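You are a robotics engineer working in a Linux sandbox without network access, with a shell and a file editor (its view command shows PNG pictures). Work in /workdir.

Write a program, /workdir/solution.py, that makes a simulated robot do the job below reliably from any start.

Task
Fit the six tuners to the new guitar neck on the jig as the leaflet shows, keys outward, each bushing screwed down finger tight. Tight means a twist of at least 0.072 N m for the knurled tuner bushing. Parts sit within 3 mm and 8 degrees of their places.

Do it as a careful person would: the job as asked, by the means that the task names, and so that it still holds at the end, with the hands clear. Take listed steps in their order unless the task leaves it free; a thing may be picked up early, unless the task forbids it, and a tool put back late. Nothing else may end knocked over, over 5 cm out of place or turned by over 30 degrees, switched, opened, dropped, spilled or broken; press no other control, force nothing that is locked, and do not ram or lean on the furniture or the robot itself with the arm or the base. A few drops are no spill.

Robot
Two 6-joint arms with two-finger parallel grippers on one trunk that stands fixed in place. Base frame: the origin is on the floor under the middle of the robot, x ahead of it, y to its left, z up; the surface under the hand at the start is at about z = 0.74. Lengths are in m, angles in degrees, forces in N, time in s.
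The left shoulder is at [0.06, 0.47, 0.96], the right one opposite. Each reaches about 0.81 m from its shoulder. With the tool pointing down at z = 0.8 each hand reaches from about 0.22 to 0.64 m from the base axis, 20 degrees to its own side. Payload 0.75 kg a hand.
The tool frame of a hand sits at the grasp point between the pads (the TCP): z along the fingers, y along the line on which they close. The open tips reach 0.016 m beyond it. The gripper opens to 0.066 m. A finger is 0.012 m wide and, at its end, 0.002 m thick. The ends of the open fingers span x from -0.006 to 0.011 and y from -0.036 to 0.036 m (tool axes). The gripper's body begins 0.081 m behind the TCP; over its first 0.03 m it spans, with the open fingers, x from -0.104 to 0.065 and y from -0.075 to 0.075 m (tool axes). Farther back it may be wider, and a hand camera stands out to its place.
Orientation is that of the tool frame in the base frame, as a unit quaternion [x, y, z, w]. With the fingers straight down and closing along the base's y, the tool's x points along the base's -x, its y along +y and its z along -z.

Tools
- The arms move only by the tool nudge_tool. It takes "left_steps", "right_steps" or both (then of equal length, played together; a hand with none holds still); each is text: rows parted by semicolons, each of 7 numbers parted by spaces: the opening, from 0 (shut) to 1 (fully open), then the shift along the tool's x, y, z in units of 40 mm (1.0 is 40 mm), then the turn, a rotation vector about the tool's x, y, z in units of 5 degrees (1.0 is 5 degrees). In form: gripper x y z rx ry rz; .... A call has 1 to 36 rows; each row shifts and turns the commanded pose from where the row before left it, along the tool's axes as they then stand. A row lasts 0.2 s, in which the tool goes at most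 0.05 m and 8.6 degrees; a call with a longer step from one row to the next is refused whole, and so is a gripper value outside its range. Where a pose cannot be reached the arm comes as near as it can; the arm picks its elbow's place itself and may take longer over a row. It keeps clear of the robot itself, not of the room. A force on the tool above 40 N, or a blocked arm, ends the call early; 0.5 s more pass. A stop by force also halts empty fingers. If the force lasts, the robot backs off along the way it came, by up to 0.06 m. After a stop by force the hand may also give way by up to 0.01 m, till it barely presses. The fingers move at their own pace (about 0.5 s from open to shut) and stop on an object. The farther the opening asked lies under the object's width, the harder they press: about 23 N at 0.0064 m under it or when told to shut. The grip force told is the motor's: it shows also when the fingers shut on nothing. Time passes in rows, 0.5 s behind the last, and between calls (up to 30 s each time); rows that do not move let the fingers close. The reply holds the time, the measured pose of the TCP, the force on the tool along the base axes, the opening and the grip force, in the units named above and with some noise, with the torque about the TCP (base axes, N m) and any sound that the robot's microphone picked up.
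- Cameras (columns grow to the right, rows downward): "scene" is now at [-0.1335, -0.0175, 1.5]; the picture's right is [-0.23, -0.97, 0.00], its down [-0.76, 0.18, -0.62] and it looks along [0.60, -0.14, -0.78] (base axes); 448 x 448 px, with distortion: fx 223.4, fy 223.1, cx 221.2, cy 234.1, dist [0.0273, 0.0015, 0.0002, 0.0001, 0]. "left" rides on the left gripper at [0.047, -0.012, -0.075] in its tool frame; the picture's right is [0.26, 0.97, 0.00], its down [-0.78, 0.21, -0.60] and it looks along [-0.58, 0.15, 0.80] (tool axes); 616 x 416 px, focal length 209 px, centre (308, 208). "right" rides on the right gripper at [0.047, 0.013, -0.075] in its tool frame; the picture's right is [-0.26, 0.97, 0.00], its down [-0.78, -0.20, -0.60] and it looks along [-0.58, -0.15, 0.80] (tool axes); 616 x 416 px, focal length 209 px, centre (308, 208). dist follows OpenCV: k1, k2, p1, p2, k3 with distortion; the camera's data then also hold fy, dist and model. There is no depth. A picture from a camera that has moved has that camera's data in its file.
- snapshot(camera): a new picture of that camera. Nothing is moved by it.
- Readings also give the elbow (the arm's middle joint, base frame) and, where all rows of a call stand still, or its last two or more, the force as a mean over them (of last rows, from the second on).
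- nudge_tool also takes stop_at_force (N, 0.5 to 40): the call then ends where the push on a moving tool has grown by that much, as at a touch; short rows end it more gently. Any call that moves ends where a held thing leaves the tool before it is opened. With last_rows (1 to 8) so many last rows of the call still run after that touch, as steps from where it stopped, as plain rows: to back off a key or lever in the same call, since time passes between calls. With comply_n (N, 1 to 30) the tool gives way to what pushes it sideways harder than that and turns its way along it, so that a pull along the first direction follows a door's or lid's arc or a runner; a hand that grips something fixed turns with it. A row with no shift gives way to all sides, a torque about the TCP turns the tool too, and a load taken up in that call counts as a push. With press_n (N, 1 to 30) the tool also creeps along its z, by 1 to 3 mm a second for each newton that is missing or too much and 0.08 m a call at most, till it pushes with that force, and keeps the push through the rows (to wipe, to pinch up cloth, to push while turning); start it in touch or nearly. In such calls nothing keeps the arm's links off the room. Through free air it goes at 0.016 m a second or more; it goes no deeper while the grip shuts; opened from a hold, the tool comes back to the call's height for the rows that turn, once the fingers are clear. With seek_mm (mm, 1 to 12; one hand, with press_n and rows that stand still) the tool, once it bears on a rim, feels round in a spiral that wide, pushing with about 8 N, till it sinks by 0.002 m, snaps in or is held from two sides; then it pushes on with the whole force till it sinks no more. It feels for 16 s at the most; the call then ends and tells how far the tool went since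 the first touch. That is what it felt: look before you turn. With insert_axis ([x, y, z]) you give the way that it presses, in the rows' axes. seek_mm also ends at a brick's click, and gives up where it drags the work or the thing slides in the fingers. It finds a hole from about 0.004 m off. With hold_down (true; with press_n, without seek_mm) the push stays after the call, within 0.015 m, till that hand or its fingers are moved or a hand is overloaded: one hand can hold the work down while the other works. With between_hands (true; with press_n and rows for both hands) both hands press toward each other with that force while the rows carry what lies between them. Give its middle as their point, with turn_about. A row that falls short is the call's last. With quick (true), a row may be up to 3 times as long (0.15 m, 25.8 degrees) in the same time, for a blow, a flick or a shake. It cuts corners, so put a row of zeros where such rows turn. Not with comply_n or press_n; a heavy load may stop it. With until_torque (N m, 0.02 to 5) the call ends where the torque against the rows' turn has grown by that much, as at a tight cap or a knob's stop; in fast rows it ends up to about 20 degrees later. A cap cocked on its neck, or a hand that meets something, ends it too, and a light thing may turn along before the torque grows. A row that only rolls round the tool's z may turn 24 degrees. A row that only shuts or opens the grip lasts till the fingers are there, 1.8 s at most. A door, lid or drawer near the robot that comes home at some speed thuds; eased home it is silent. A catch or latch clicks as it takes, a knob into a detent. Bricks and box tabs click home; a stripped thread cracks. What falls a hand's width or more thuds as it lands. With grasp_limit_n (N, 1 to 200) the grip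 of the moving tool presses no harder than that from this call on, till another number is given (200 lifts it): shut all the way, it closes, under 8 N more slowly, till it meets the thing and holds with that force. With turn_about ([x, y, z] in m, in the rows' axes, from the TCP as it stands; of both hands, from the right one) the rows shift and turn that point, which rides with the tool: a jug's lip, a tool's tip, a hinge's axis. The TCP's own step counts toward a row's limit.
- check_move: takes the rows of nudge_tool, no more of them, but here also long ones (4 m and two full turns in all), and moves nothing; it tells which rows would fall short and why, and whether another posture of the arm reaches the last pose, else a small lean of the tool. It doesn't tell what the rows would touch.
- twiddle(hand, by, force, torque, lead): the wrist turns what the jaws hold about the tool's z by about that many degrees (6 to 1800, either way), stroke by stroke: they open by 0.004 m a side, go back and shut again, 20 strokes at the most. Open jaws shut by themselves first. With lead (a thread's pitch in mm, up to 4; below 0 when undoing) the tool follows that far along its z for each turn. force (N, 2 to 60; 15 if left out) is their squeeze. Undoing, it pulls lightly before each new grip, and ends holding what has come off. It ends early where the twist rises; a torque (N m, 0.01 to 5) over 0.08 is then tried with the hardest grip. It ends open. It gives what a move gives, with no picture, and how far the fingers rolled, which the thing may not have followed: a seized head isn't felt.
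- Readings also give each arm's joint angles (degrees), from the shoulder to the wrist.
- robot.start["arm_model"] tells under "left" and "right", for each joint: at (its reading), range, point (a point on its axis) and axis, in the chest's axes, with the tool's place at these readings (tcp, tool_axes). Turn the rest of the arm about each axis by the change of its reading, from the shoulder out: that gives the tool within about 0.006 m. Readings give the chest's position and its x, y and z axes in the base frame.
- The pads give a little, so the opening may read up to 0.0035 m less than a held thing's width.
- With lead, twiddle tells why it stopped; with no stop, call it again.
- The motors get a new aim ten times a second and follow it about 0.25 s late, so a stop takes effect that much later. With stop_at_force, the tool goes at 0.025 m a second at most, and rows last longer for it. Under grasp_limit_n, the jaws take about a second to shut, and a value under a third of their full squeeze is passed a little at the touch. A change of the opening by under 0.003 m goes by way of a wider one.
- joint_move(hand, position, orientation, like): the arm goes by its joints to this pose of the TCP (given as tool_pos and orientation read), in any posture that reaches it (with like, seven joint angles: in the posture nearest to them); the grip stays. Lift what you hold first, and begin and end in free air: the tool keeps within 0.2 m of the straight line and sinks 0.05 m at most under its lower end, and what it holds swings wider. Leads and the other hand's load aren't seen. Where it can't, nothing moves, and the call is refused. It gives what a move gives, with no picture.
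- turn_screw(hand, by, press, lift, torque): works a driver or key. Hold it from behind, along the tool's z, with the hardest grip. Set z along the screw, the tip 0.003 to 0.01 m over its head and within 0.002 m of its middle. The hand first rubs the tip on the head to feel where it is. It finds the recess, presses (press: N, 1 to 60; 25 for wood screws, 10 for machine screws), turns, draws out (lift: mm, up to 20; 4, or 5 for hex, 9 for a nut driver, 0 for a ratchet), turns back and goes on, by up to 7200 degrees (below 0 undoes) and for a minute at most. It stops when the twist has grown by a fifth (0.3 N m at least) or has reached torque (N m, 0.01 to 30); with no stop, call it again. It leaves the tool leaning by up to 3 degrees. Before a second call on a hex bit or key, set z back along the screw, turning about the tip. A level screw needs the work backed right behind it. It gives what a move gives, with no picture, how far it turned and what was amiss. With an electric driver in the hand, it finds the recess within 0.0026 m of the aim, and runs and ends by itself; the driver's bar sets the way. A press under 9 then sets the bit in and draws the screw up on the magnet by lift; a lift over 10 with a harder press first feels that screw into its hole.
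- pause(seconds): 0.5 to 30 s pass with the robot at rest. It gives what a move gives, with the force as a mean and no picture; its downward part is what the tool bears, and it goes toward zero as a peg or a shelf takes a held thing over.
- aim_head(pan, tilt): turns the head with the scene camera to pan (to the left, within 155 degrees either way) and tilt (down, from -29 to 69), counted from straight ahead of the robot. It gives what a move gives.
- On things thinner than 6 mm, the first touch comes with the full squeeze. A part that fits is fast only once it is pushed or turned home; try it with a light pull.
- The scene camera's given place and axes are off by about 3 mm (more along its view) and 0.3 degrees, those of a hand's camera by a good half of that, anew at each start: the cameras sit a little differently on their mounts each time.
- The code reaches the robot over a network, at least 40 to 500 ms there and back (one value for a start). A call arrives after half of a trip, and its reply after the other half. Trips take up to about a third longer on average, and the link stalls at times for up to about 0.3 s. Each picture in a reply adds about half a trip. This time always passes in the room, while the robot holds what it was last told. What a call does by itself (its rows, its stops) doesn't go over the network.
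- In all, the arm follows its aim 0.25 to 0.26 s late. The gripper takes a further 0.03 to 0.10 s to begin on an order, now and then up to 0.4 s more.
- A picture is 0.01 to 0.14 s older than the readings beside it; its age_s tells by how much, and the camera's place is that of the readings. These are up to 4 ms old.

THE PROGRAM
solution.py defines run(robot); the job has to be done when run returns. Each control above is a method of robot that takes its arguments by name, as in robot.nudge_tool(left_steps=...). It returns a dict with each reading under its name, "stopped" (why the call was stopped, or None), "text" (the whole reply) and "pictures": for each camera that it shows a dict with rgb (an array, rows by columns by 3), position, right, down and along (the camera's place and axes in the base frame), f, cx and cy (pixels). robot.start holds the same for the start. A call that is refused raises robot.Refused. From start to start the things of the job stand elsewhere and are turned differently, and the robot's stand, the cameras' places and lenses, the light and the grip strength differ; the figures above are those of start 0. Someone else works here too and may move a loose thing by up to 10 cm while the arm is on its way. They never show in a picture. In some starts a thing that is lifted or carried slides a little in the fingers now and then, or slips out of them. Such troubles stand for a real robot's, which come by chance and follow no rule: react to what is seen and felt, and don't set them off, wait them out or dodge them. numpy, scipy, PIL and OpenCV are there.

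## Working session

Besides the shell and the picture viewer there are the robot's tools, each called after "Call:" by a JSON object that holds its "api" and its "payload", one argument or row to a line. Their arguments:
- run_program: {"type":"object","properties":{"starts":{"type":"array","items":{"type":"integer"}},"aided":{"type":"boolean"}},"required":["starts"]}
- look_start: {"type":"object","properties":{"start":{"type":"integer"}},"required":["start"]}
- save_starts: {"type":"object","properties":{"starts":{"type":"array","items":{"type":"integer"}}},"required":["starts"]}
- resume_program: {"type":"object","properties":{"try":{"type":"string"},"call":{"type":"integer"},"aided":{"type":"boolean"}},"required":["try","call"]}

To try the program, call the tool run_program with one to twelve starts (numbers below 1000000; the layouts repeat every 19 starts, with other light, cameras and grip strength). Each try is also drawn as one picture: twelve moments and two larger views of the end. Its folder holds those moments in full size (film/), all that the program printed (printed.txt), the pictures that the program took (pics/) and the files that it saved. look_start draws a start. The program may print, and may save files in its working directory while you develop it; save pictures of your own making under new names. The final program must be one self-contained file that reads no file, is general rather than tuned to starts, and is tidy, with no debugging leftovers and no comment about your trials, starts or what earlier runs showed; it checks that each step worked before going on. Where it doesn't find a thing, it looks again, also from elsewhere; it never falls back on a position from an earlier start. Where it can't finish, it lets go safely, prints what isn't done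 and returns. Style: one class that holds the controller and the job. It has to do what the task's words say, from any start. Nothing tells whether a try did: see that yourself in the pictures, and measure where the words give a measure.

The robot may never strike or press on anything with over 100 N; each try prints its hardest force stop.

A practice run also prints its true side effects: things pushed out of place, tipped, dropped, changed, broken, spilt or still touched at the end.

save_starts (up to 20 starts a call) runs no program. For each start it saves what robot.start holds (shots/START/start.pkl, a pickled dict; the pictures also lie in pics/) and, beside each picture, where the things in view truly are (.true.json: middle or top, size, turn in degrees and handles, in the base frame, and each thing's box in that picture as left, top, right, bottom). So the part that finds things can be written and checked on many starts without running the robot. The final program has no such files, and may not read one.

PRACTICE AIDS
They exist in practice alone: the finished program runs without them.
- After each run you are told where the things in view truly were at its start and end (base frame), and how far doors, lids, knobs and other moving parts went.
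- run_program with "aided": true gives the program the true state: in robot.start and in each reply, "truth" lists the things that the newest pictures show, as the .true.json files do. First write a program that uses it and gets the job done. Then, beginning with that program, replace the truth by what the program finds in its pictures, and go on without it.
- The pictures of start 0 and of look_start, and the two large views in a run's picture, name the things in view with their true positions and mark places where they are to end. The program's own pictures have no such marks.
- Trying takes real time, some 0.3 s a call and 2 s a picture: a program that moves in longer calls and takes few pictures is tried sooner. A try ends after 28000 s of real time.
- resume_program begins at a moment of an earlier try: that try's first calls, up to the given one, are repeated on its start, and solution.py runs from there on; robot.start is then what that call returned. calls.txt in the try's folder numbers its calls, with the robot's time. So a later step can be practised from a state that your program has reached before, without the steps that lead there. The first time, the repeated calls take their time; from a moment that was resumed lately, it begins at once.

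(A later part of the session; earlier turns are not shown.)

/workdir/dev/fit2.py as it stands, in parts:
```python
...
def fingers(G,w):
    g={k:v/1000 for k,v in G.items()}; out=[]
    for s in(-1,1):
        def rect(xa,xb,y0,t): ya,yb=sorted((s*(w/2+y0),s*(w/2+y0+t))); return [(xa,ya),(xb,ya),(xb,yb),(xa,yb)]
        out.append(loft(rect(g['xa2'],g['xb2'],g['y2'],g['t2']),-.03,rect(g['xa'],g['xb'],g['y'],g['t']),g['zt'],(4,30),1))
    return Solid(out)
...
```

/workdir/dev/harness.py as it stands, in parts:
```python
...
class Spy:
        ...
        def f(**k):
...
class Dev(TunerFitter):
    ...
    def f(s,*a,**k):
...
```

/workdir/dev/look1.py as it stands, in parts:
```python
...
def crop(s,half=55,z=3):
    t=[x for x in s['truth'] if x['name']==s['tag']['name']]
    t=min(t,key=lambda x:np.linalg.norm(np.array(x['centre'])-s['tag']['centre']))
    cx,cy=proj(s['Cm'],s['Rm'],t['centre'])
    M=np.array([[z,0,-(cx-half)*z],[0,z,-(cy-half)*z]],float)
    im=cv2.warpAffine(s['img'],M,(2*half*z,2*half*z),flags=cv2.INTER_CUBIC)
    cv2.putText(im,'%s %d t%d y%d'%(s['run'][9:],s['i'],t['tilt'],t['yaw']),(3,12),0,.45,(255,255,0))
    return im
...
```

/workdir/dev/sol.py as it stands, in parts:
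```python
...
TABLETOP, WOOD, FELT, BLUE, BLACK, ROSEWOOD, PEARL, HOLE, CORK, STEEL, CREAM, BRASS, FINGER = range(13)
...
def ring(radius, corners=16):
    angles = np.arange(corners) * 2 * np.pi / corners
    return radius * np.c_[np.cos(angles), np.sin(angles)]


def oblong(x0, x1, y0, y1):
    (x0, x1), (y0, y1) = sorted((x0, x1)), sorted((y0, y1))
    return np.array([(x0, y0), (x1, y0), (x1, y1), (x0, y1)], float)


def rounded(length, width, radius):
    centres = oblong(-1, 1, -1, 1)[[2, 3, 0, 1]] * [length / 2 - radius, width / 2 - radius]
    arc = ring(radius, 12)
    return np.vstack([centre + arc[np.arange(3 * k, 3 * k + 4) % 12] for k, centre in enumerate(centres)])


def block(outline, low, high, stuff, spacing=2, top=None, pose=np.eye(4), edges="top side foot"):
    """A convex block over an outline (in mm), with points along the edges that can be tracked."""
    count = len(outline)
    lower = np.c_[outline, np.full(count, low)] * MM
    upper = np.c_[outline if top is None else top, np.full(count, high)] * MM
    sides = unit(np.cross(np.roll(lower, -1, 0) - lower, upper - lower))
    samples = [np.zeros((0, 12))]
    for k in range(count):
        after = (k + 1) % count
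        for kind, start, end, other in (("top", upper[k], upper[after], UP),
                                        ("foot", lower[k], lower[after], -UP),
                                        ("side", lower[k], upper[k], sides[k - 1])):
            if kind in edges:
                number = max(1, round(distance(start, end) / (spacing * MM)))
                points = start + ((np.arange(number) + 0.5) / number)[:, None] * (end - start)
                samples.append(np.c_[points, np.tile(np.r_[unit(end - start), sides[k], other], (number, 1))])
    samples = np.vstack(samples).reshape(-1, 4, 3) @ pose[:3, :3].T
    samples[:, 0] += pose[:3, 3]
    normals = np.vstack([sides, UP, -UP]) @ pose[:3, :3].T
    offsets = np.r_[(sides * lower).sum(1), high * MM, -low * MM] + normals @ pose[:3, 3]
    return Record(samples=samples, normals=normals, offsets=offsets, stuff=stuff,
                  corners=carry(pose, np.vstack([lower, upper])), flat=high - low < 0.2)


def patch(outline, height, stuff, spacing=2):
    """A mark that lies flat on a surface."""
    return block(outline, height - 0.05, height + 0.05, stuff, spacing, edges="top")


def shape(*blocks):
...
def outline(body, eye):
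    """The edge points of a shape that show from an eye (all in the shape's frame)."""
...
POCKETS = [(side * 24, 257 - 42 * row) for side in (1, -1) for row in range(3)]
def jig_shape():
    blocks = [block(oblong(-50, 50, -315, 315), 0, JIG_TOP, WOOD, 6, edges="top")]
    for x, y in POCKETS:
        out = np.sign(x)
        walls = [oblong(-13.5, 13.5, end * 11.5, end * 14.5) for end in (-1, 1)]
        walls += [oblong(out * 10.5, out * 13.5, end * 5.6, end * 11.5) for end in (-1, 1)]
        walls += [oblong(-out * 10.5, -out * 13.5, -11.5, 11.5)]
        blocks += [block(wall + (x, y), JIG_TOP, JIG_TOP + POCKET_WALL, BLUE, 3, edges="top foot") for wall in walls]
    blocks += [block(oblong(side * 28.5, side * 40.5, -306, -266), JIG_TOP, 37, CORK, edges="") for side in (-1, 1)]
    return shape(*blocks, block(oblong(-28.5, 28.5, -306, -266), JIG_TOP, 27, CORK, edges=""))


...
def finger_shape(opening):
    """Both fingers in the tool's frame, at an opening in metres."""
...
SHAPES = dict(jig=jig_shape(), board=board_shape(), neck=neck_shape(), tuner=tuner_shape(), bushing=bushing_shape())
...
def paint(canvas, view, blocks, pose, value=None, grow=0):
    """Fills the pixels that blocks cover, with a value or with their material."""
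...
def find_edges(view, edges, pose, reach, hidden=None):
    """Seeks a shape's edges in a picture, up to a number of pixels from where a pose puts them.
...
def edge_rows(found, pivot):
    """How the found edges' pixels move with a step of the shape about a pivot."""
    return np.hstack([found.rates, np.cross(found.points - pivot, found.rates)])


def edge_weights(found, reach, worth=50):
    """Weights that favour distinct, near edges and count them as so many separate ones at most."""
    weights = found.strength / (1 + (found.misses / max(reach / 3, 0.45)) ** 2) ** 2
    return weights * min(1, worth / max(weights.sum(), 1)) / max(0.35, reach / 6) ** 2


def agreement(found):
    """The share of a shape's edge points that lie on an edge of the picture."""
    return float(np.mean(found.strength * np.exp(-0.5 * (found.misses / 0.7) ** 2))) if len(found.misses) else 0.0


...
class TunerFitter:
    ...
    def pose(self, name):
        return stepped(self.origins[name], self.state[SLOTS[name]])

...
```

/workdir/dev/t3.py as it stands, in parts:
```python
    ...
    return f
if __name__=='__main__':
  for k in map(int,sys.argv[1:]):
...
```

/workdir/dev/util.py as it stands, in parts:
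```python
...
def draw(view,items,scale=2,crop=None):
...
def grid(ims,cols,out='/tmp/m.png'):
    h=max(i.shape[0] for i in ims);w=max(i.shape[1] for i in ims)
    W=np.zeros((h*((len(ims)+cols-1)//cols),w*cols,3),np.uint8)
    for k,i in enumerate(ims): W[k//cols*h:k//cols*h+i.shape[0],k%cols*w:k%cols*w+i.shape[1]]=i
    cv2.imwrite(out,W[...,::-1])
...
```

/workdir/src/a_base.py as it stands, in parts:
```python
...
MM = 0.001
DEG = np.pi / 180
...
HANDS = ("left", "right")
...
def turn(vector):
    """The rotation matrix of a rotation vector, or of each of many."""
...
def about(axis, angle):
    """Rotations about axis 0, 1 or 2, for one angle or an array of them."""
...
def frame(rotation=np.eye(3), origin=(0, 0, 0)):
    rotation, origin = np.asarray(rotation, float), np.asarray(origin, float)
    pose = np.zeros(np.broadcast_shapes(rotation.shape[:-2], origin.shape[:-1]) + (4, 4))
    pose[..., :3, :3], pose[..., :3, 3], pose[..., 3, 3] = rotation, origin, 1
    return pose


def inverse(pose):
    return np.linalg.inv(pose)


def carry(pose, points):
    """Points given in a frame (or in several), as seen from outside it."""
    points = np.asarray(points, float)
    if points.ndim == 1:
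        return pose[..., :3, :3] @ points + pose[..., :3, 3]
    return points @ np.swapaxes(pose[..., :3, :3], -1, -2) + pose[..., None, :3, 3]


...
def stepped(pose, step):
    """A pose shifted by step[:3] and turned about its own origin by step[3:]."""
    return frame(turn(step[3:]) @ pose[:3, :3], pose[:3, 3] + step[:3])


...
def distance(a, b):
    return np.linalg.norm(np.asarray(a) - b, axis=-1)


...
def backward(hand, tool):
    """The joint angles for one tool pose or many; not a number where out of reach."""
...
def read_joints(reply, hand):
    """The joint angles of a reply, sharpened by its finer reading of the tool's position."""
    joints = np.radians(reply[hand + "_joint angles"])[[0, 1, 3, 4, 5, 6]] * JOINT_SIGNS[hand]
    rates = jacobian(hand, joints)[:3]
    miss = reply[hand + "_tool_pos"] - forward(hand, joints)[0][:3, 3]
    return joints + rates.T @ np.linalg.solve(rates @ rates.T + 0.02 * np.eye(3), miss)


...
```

```bash
cd /workdir/dev && cat > t4.py <<'EOF'
from util import *
import sys
run,h,a,b=sys.argv[1],sys.argv[2],int(sys.argv[3]),int(sys.argv[4])
D=pickle.load(open(f'/workdir/runs/{run}/views.pkl','rb'))
from scipy.spatial.transform import Rotation as Rot
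cmd={}
for c,name,k,r in D['replies']:
    if name=='joint_move': cmd[k['hand']]=frame(Rot.from_quat(k['orientation']).as_matrix(),k['position'])
    if name=='nudge_tool':
        for hh in HANDS:
            if hh+'_steps' in k:
                path=[]
                for row in k[hh+'_steps'].split(';'):
                    x=np.array(row.split(),float); cmd[hh]=cmd[hh]@frame(turn(x[4:]*5*DEG),x[1:4]*.04); path.append(backward(hh,cmd[hh]))
                if hh==h and a<=c<=b:
                    q=read_joints(r,h); np.set_printoptions(precision=2,floatmode='fixed',sign=' ')
                    print(c,len(path),'q',(q/DEG).round().astype(int),'off',(q-path[-1])/DEG,'last',(path[-1]-path[max(-4,-len(path))])/DEG,'dp',(r[h+'_tool_pos']-cmd[h][:3,3])/MM)
EOF
python t4.py 009_start7 right 35 68;python t4.py 009_start7 right 84 88
```

```text
35 5 q [41 60 41 -2 70 29] off [-0.25 -0.05  1.29  0.15 -0.30 -0.11] last [ 0.55  0.56  1.24 -0.55 -1.35  0.55] dp [-1.94 -4.62 -6.57]
36 5 q [41 61 40 -2 71 28] off [-0.28  0.45  0.56  0.55  0.01 -0.51] last [ 0.43  0.75  1.24 -0.55 -1.35  0.55] dp [-2.00 -3.37 -8.10]
37 5 q [41 61 40 -2 71 29] off [-0.21  0.64  0.41  0.16 -0.12 -0.21] last [ 0.55  2.32  1.24 -0.25 -1.35  0.25] dp [-1.17 -3.29 -9.28]
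38 5 q [41 60 40 -2 71 29] off [-0.31  0.34  0.38  0.54  0.21 -0.31] last [ 0.55  2.32  1.24 -0.55 -1.35  0.55] dp [-1.45 -3.38 -6.03]
39 6 q [41 60 41 -2 70 29] off [-0.28 -0.52  0.55  0.39  0.36 -0.32] last [ 0.06  0.63  0.07 -0.21 -0.62  0.14] dp [-0.49 -2.77  2.10]
41 1 q [41 61 38 -2 73 29] off [-0.13  0.37  1.36  0.17 -0.55 -0.35] last [ 0.00  0.00  0.00  0.00  0.00  0.00] dp [ -2.92  -3.69 -11.47]
43 5 q [41 61 39 -2 72 29] off [-0.24  0.19  0.79  0.25 -0.24 -0.16] last [ 0.55  2.32  0.46 -0.35 -1.36  0.47] dp [-1.24 -3.38 -6.49]
44 5 q [42 61 39 -2 71 30] off [-0.12 -0.45  1.02 -0.01  0.81 -0.07] last [ 0.03  0.68 -0.36 -0.08 -0.49  0.07] dp [-3.62 -5.03 -1.34]
46 1 q [41 60 40 -2 71 30] off [ 0.13  2.63 -0.46 -0.02  0.43 -0.13] last [ 0.00  0.00  0.00  0.00  0.00  0.00] dp [ -5.29  -2.94 -26.09]
48 5 q [41 61 40 -2 71 29] off [-0.15  0.36  0.70  0.24 -0.01 -0.43] last [ 0.55  0.56  1.24 -0.55 -1.35  0.55] dp [-2.43 -3.29 -7.94]
49 5 q [41 61 39 -2 72 30] off [-0.14  0.58  0.21  0.36  0.39 -0.13] last [ 0.55  2.33  1.24 -0.55 -1.35  0.25] dp [-2.62 -2.74 -7.68]
50 5 q [42 61 39 -2 71 30] off [ 0.01  0.61  0.49 -0.04 -0.01  0.07] last [ 0.55  2.33  1.24 -0.25 -1.35  0.55] dp [-2.79 -2.48 -9.37]
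51 5 q [41 61 39 -2 71 30] off [-0.05  0.72  0.60  0.23 -0.09 -0.13] last [ 0.55  2.33  1.24 -0.55 -1.35  0.55] dp [ -3.30  -2.66 -11.18]
52 4 q [41 61 40 -2 70 30] off [ 0.01  0.10  0.52  0.17  0.37 -0.14] last [-0.02  0.59  0.12 -0.09 -0.72  0.07] dp [-3.23 -2.07 -4.29]
54 1 q [41 59 41 -2 70 30] off [ 0.01  1.37  2.45  0.11 -1.24 -0.14] last [ 0.00  0.00  0.00  0.00  0.00  0.00] dp [ -7.21  -5.67 -28.29]
56 5 q [41 60 41 -2 70 30] off [-0.08  0.37  0.97  0.32 -0.04 -0.11] last [ 0.55  0.57  1.22 -0.55 -1.34  0.25] dp [-3.96 -3.28 -9.59]
57 5 q [41 60 41 -2 70 30] off [-0.12 -0.03  1.26  0.13 -0.46 -0.01] last [ 0.55  2.33  1.22 -0.32 -1.34  0.55] dp [-2.34 -3.20 -6.66]
58 5 q [41 60 41 -2 70 30] off [-0.18  0.13  1.10  0.24 -0.16 -0.11] last [ 0.55  0.57  1.22 -0.55 -1.34  0.55] dp [-2.71 -3.98 -7.57]
59 5 q [41 61 40 -2 71 30] off [-0.26  0.84 -0.37  0.42  0.32 -0.11] last [ 0.55  2.34  1.22 -0.55 -1.34  0.55] dp [-0.35 -2.26 -7.28]
60 5 q [41 60 41 -2 69 30] off [-0.22 -0.13 -0.20  0.26  0.12 -0.22] last [ 0.08  0.24  0.82 -0.19 -0.81  0.05] dp [ 1.65 -0.60  2.43]
62 1 q [41 60 40 -2 71 29] off [-0.08  2.52  0.97 -0.10 -0.05 -0.10] last [ 0.00  0.00  0.00  0.00  0.00  0.00] dp [ -6.65  -7.42 -32.84]
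64 5 q [41 60 40 -2 71 29] off [-0.28 -0.28  1.26  0.48 -0.21 -0.34] last [ 0.55  0.55  1.25 -0.55 -1.36  0.55] dp [-2.06 -3.68 -4.11]
65 5 q [41 61 39 -2 72 30] off [-0.18  0.13  1.05  0.18 -0.07 -0.04] last [ 0.55  0.55  1.25 -0.25 -1.36  0.25] dp [-2.63 -4.14 -7.42]
66 5 q [41 61 39 -2 72 29] off [-0.25  0.46  0.87  0.39 -0.03 -0.14] last [ 0.55  2.32  1.25 -0.55 -1.36  0.55] dp [-2.71 -4.28 -9.92]
67 5 q [42 62 38 -2 72 30] off [-0.06  1.01 -0.53  0.19  0.62  0.06] last [ 0.55  2.32  1.25 -0.25 -1.36  0.55] dp [-1.85 -1.76 -8.25]
68 5 q [42 61 39 -2 70 29] off [ 0.33 -0.22  0.13  0.12 -0.18 -0.15] last [-0.21  0.21  0.93 -0.04 -0.99 -0.06] dp [-2.08  3.46  1.77]
84 5 q [ 43  39  93 -55  19  78] off [-0.25  0.30  0.22  0.68 -0.01 -0.56] last [ 0.55  2.61  0.25 -2.63 -0.52  2.78] dp [-0.72 -3.42 -4.83]
85 5 q [ 43  39  93 -55  19  78] off [ 0.03  0.46 -0.02  0.57  0.44 -0.36] last [ 0.44  2.61  0.25 -2.63 -0.88  2.78] dp [-1.29 -1.97 -5.28]
86 5 q [ 43  39  93 -56  19  79] off [-0.09  0.49  0.05 -0.63  0.17  0.64] last [ 0.55  2.61  0.25 -2.63 -0.88  2.78] dp [-0.02 -2.43 -4.93]
87 5 q [ 43  39  93 -55  19  78] off [-0.21  0.47  0.26 -0.03 -0.05 -0.16] last [ 0.55  2.61  1.05 -2.63 -0.88  2.78] dp [-0.76 -3.45 -6.28]
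88 4 q [ 43  40  93 -58  18  81] off [-0.33  0.29  0.84  0.43 -0.05 -0.72] last [ 0.10  1.05 -0.28 -2.39 -0.27  2.68] dp [-2.73 -6.58 -8.25]
```

```bash
cd /workdir/dev && cat >> util.py <<'EOF'
import glob
class Run:
    def __init__(s,run):
        s.D=pickle.load(open(f'/workdir/runs/{run}/views.pkl','rb')); s.views={v['number']:v for v in s.D['views']}; s.replies=s.D['replies']
        s.files=sorted((f for f in glob.glob(f'/workdir/runs/{run}/pics/*.png') if not f.split('/')[-1].startswith('000')),key=lambda f:int(f.split('/')[-1].split('_')[0]))
        s.files=s.files[len(s.files)-len(s.views):] if len(s.files)>len(s.views) else s.files
    def view(s,n,grow=4):
        d=s.views[n]; im=cv2.imread(s.files[n-1])[...,::-1].astype(np.float32)
        v=Record(image=im,hidden=np.zeros(im.shape[:2],np.uint8),**d)
        if v.camera in HANDS: v.fingers=finger_shape(v.width); paint(v.hidden,v,v.fingers.blocks,v.tool,1,grow=grow)
        return v
    def show(s,n,scale=2,crop=None,plain=False):
        v=s.view(n); items=[]
        if not plain and hasattr(v,'marks'):
            items=[(SHAPES[k],p,(255,0,255)) for k,p in v.marks.items()]+[(SHAPES[k],p,(0,255,0) if i in v.held else (255,0,0)) for i,(k,p,seat) in enumerate(v.parts)]
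        im=draw(v,items,scale,crop); cv2.putText(im,str(n),(4,16),0,.6,(255,255,0),2); return im
EOF
cat > show.py <<'EOF'
from util import *
import sys
# show.py run cols scale crop(x,y,h or -) n1 n2p ...   (p: plain)
R=Run(sys.argv[1]); cols=int(sys.argv[2]); sc=float(sys.argv[3]); c=sys.argv[4]
ims=[]
for a in sys.argv[5:]:
    im=R.show(int(a.rstrip('p')),sc,None,a.endswith('p'))
    if c!='-':
        x0,y0,x1,y1=(int(int(x)*sc) for x in c.split(',')); im=im[y0:y1,x0:x1].copy(); cv2.putText(im,a,(4,16),0,.6,(255,255,0),2)
    ims.append(im)
grid(ims,cols)
EOF
python show.py 009_start7 2 2.4 120,0,500,200 19 19p 28 28p 24 29
```

```text
(no output)
```

View /tmp/m.png

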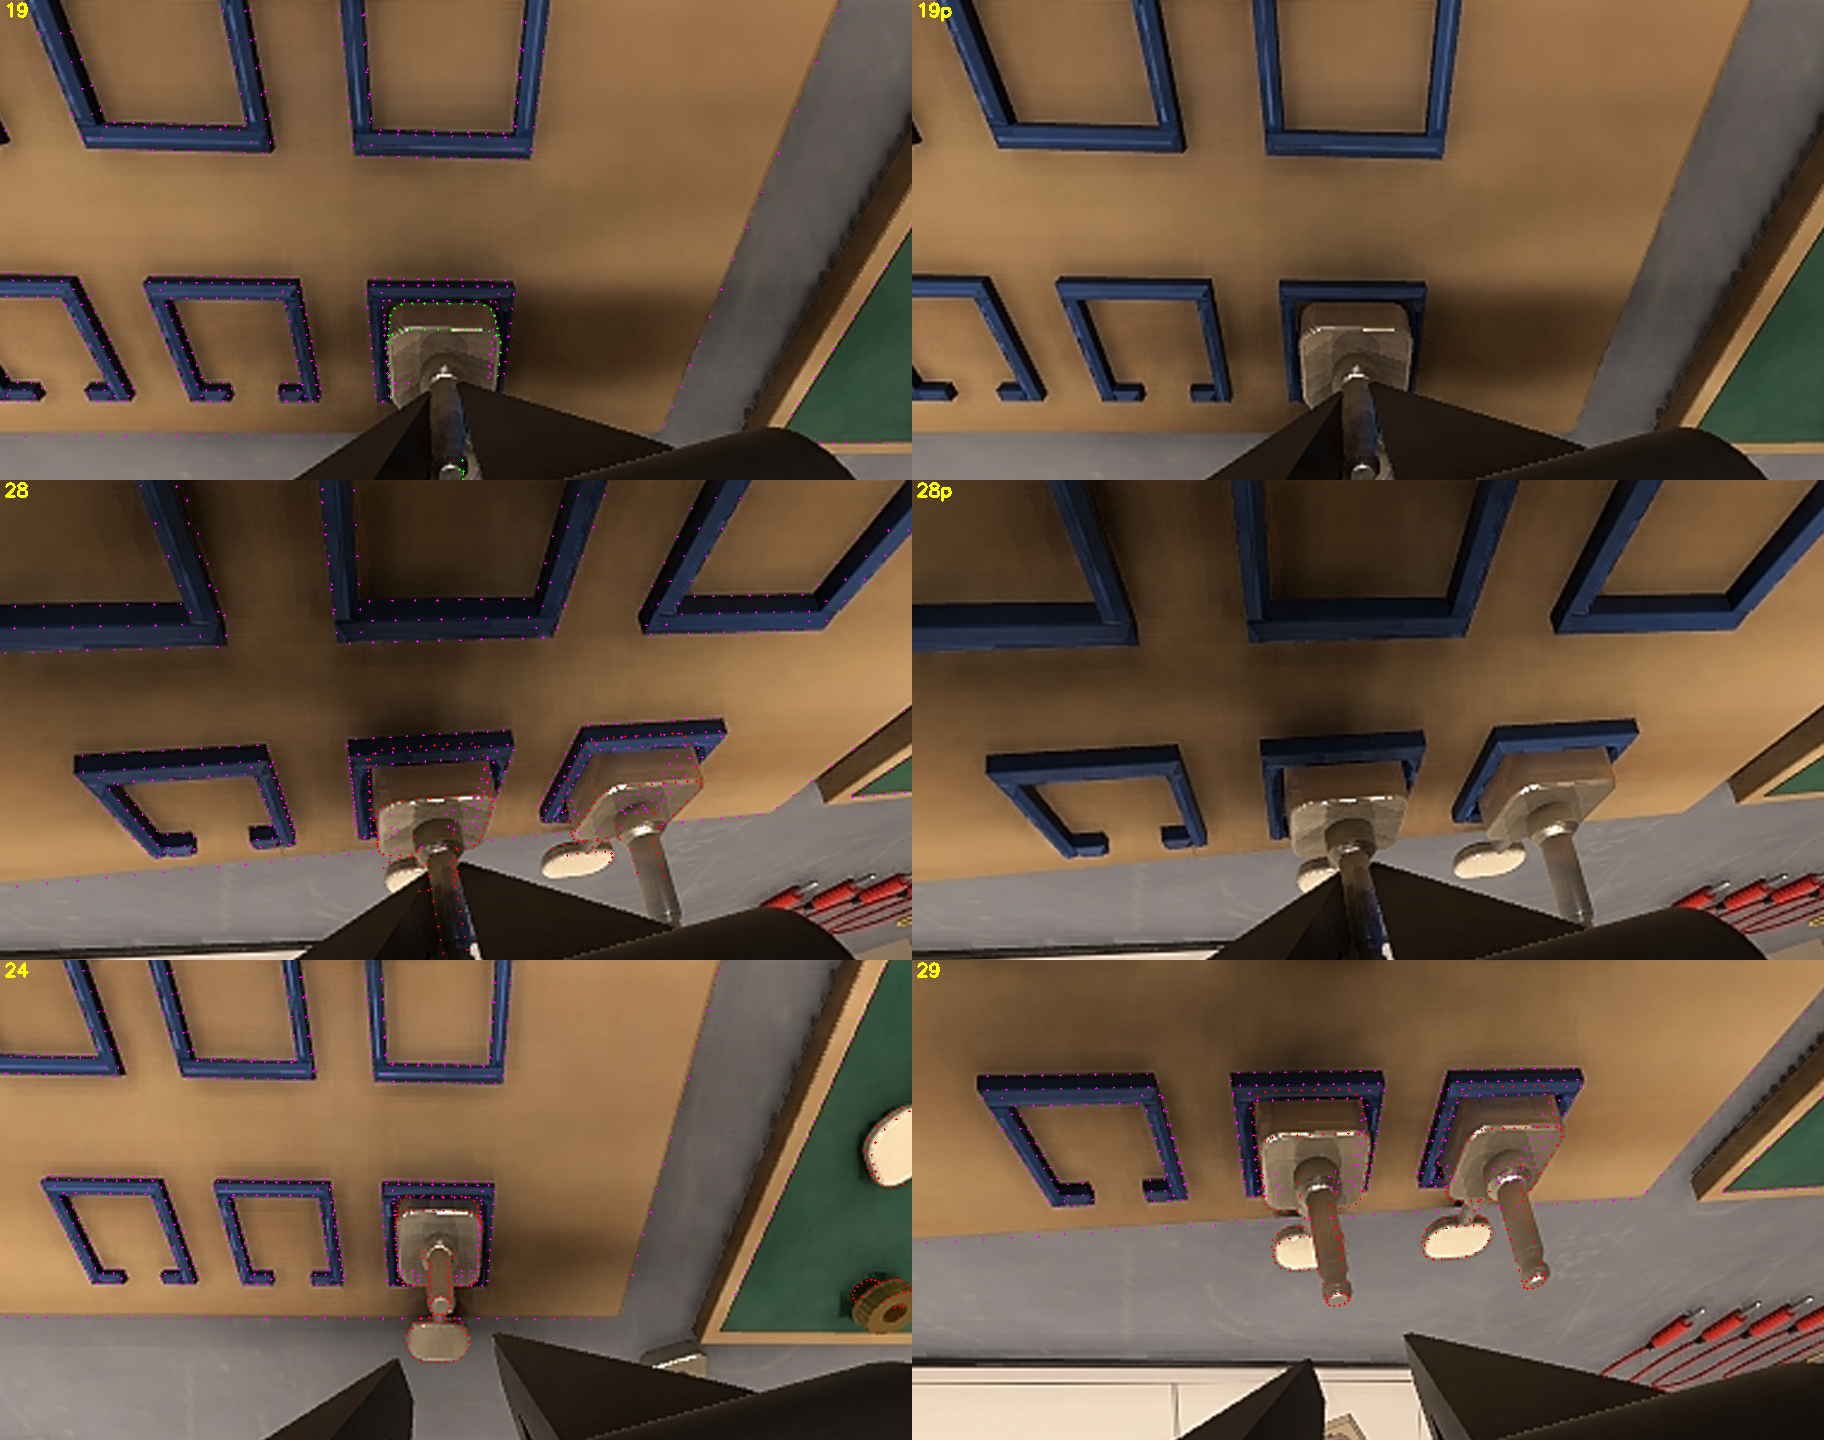

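```bash
cd /workdir/dev && cat > ba.py <<'EOF'
from util import *
from scipy.spatial import cKDTree
def adjust(makers,P,free,views,things,iters=6,reach=(3,2,2,1.5,1.5,1.5),verbose=True):
    """views: records with .sights=[(thing key, hidden)], .prior(6); things: key->Record(kind,pose,prior(6))"""
    keys=list(things); nv=len(views); n=6*nv+6*len(keys)+len(free); acc=np.zeros(n)
    for it in range(iters):
        B={k:m(P) for k,m in makers.items()}; D={k:np.zeros((len(B[k].points),3,len(free))) for k in B}
        for j,f in enumerate(free):
            Q=dict(P); Q[f]+=1e-4
            for k,m in makers.items():
                b=m(Q)
                if len(b.points)==len(B[k].points): D[k][:,:,j]=(b.points-B[k].points)/1e-4
        tree={k:cKDTree(B[k].points) for k in B}
        pri=np.r_[np.concatenate([v.prior for v in views]),np.concatenate([things[k].prior for k in keys]),[2.]*len(free)]+1e-9
        A=np.diag(1/pri**2); b=-acc/pri**2; ag={}
        for i,v in enumerate(views):
            eye=v.pose[:3,3]
            for key,hid in v.sights:
                t=things[key]; f=find_edges(v,outline(B[t.kind],carry(inverse(t.pose),eye)),t.pose,reach[min(it,len(reach)-1)],hid)
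                if len(f.misses)<10: continue
                idx=tree[t.kind].query(carry(inverse(t.pose),f.points))[1]; k=keys.index(key)
                H=np.hstack([-edge_rows(f,eye),edge_rows(f,t.pose[:3,3]),np.einsum('nk,nkj->nj',f.rates@t.pose[:3,:3],D[t.kind][idx])])
                w=edge_weights(f,2,300); I=np.r_[6*i:6*i+6,6*nv+6*k:6*nv+6*k+6,n-len(free):n]
                A[np.ix_(I,I)]+=H.T*w@H; b[I]+=H.T@(w*f.misses); ag.setdefault(t.kind,[]).append(agreement(f))
        S=1/np.sqrt(np.diag(A)); C=np.linalg.inv(A*S*S[:,None])*S*S[:,None]; x=C@b; acc+=x
        for i,v in enumerate(views): v.pose=stepped(v.pose,x[6*i:6*i+6])
        for k,key in enumerate(keys): things[key].pose=stepped(things[key].pose,x[6*nv+6*k:6*nv+6*k+6])
        for j,f in enumerate(free): P[f]+=x[n-len(free)+j]
        if verbose: print(it,{k:round(np.mean(a),3) for k,a in ag.items()})
    print(' '.join('%s=%.2f(%.2f)'%(f,P[f],np.sqrt(C[n-len(free)+j,n-len(free)+j])) for j,f in enumerate(free)))
def jig(P):
    T,W=P['top'],P['wall']; blocks=[block(oblong(-P['pw'],P['pw'],-315,P['pe']),0,T,WOOD,6,edges='top')]
    for x,y in POCKETS:
        out=np.sign(x); x=out*P['px']; a,b,t=P['ix'],P['iy'],P['th']
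        walls=[oblong(-a-t,a+t,e*b,e*(b+t)) for e in(-1,1)]+[oblong(out*a,out*(a+t),e*P['gap'],e*b) for e in(-1,1)]+[oblong(-out*a,-out*(a+t),-b,b)]
        blocks+=[block(w+(x,y),T,T+W,BLUE,3,edges='top foot') for w in walls]
    return shape(*blocks)
def board(P): return shape(block(oblong(-135,135,-90,90),0,12,WOOD,edges=''),patch(oblong(-P['fx'],P['fx'],-P['fy'],P['fy']),12,FELT,4))
def tuner(P):
    along=frame([[0,0,1],[1,0,0],[0,1,0]],[0,0,P['kz']*MM])
    return shape(block(rounded(P['hx'],P['hy'],P['hr']),P['h0'],P['hz'],STEEL,2.5),block(ring(P['br'],12),P['hz'],P['bz'],STEEL,3,edges='side'),
        block(ring(P['pr'],12),P['bz'],P['pz'],STEEL,2.5,edges='top side'),block(ring(1.3,8),10,23,STEEL,3,pose=along,edges='side'),
        block(rounded(P['kx'],P['ky'],P['kr'])+(P['kc'],0),P['kz']-P['kt'],P['kz']+P['kt'],CREAM,2.5,edges='top foot'))
if __name__=='__main__':
    P=dict(top=20.,wall=4.,pw=50.,pe=315.,px=24.,ix=10.5,iy=11.5,th=3.,gap=5.6,fx=130.,fy=85.,hx=19.7,hy=21.7,hr=3.4,h0=0.,hz=10.7,br=3.8,bz=17.,pr=2.3,pz=40.,kx=14.,ky=19.,kr=5.8,kc=30.,kz=6.,kt=1.5)
    views=[]; things={}; flat=np.array([3*MM,3*MM,0,0,0,1*DEG])
    for run in('009_start7','009_start26','009_start14'):
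        R=Run(run); last=R.views[max(R.views)]
        for n in('jig','board'): things[run,n]=Record(kind=n,pose=last['marks'][n],prior=flat)
        for n in sorted(R.views)[1::]:
            d=R.views[n]
            if d['camera']=='scene' or (d['held'] and n%3): continue
            v=R.view(n); v.prior=np.r_[[3*MM]*3,[1*DEG]*3]; v.name=run,n
            hid=v.hidden.copy(); paint(hid,v,SHAPES['neck'].blocks,v.marks['neck'],1,3)
            for k,p,s in v.parts: paint(hid,v,SHAPES[k].blocks,p,1,3)
            v.sights=[((run,'jig'),hid),((run,'board'),hid)]
            for i,(k,p,s) in enumerate(v.parts):
                if k=='tuner' and i not in v.held and distance(p[:3,3],v.pose[:3,3])<.2 and not(run=='009_start26' and s==1) and not (run=='009_start14' and i==3):
                    z=np.round((p[2,3]-.74)/.0105); z=[.74,.752,.761][int(z)]; key=run,i,z
                    if key not in things: things[key]=Record(kind='tuner',pose=frame(about(2,np.arctan2(p[1,0],p[0,0])),[*p[:2,3],z]),prior=flat*[1,1,1,1,1,4]+[0,0,(z>.76)*MM,0,0,0])
                    v.sights.append((key,v.hidden))
            views.append(v)
    print(len(views),len(things))
    adjust(dict(jig=jig,board=board,tuner=tuner),P,[k for k in P],views,things,iters=8)
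    for k,t in things.items():
        if len(k)==3 and k[2]>.76: print(k,(inverse(things[k[0],'jig'].pose)@t.pose)[:3,3]/MM)
EOF
python ba.py
```

```text
75 26
0 {'jig': np.float64(0.43), 'board': np.float64(0.573), 'tuner': np.float64(0.34)}
1 {'jig': np.float64(0.555), 'board': np.float64(0.817), 'tuner': np.float64(0.433)}
2 {'jig': np.float64(0.62), 'board': np.float64(0.859), 'tuner': np.float64(0.463)}
3 {'jig': np.float64(0.663), 'board': np.float64(0.878), 'tuner': np.float64(0.504)}
4 {'jig': np.float64(0.687), 'board': np.float64(0.892), 'tuner': np.float64(0.526)}
5 {'jig': np.float64(0.703), 'board': np.float64(0.899), 'tuner': np.float64(0.547)}
6 {'jig': np.float64(0.714), 'board': np.float64(0.902), 'tuner': np.float64(0.55)}
7 {'jig': np.float64(0.722), 'board': np.float64(0.903), 'tuner': np.float64(0.555)}
top=21.28(0.03) wall=3.20(0.01) pw=49.14(0.01) pe=314.25(0.02) px=24.01(0.01) ix=10.44(0.01) iy=11.44(0.00) th=2.94(0.00) gap=5.56(0.02) fx=129.62(0.04) fy=85.00(2.00) hx=19.62(0.03) hy=21.69(0.02) hr=3.47(0.05) h0=0.81(0.07) hz=10.98(0.06) br=4.22(0.03) bz=17.00(2.00) pr=2.53(0.01) pz=40.57(0.06) kx=13.67(0.04) ky=18.57(0.05) kr=5.33(0.07) kc=29.88(0.02) kz=6.20(0.06) kt=1.37(0.02)
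('009_start7', 0, 0.761) [ 24.078 257.259  20.828]
('009_start7', 1, 0.761) [ 24.139 215.184  21.863]
('009_start7', 2, 0.761) [ 24.444 173.886  21.091]
('009_start26', 0, 0.761) [ 23.904 257.81   20.856]
('009_start26', 2, 0.761) [ 24.247 172.682  21.199]
('009_start14', 0, 0.761) [ 26.387 256.089  21.172]
('009_start14', 1, 0.761) [ 23.628 214.447  20.981]
('009_start14', 2, 0.761) [ 24.224 173.622  21.697]
```

```bash
cd /workdir; ls; wc -l src/*.py dev/*.py; nproc; free -g
```

```text
cache
dev
pics
runs
shots
solution.py
src
start0
tools
   252 src/a_base.py
   277 src/b_shapes.py
   214 src/c_vision.py
   236 src/d_sense.py
   130 src/e_move.py
    55 src/f_parts.py
   125 src/g_plan.py
    53 src/h_job.py
    66 dev/ba.py
    78 dev/cal1.py
    33 dev/cal2.py
    22 dev/cal3.py
    15 dev/cal4.py
    31 dev/cal5.py
    76 dev/cal6.py
    79 dev/cal6b.py
    37 dev/cal7.py
    26 dev/col1.py
    37 dev/data.py
    60 dev/fit1.py
    31 dev/fit2.py
    29 dev/fit3.py
    23 dev/fr1.py
    84 dev/geo.py
    86 dev/harness.py
    47 dev/kin.py
    15 dev/look1.py
    52 dev/rig.py
    11 dev/show.py
  1342 dev/sol.py
    10 dev/t1.py
    13 dev/t2.py
    29 dev/t3.py
    17 dev/t4.py
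    53 dev/util.py
    29 dev/x1.py
  3773 total
2
               total        used        free      shared  buff/cache   available
Mem:               3           0           3           0           0           3
Swap:              0           0           0
```

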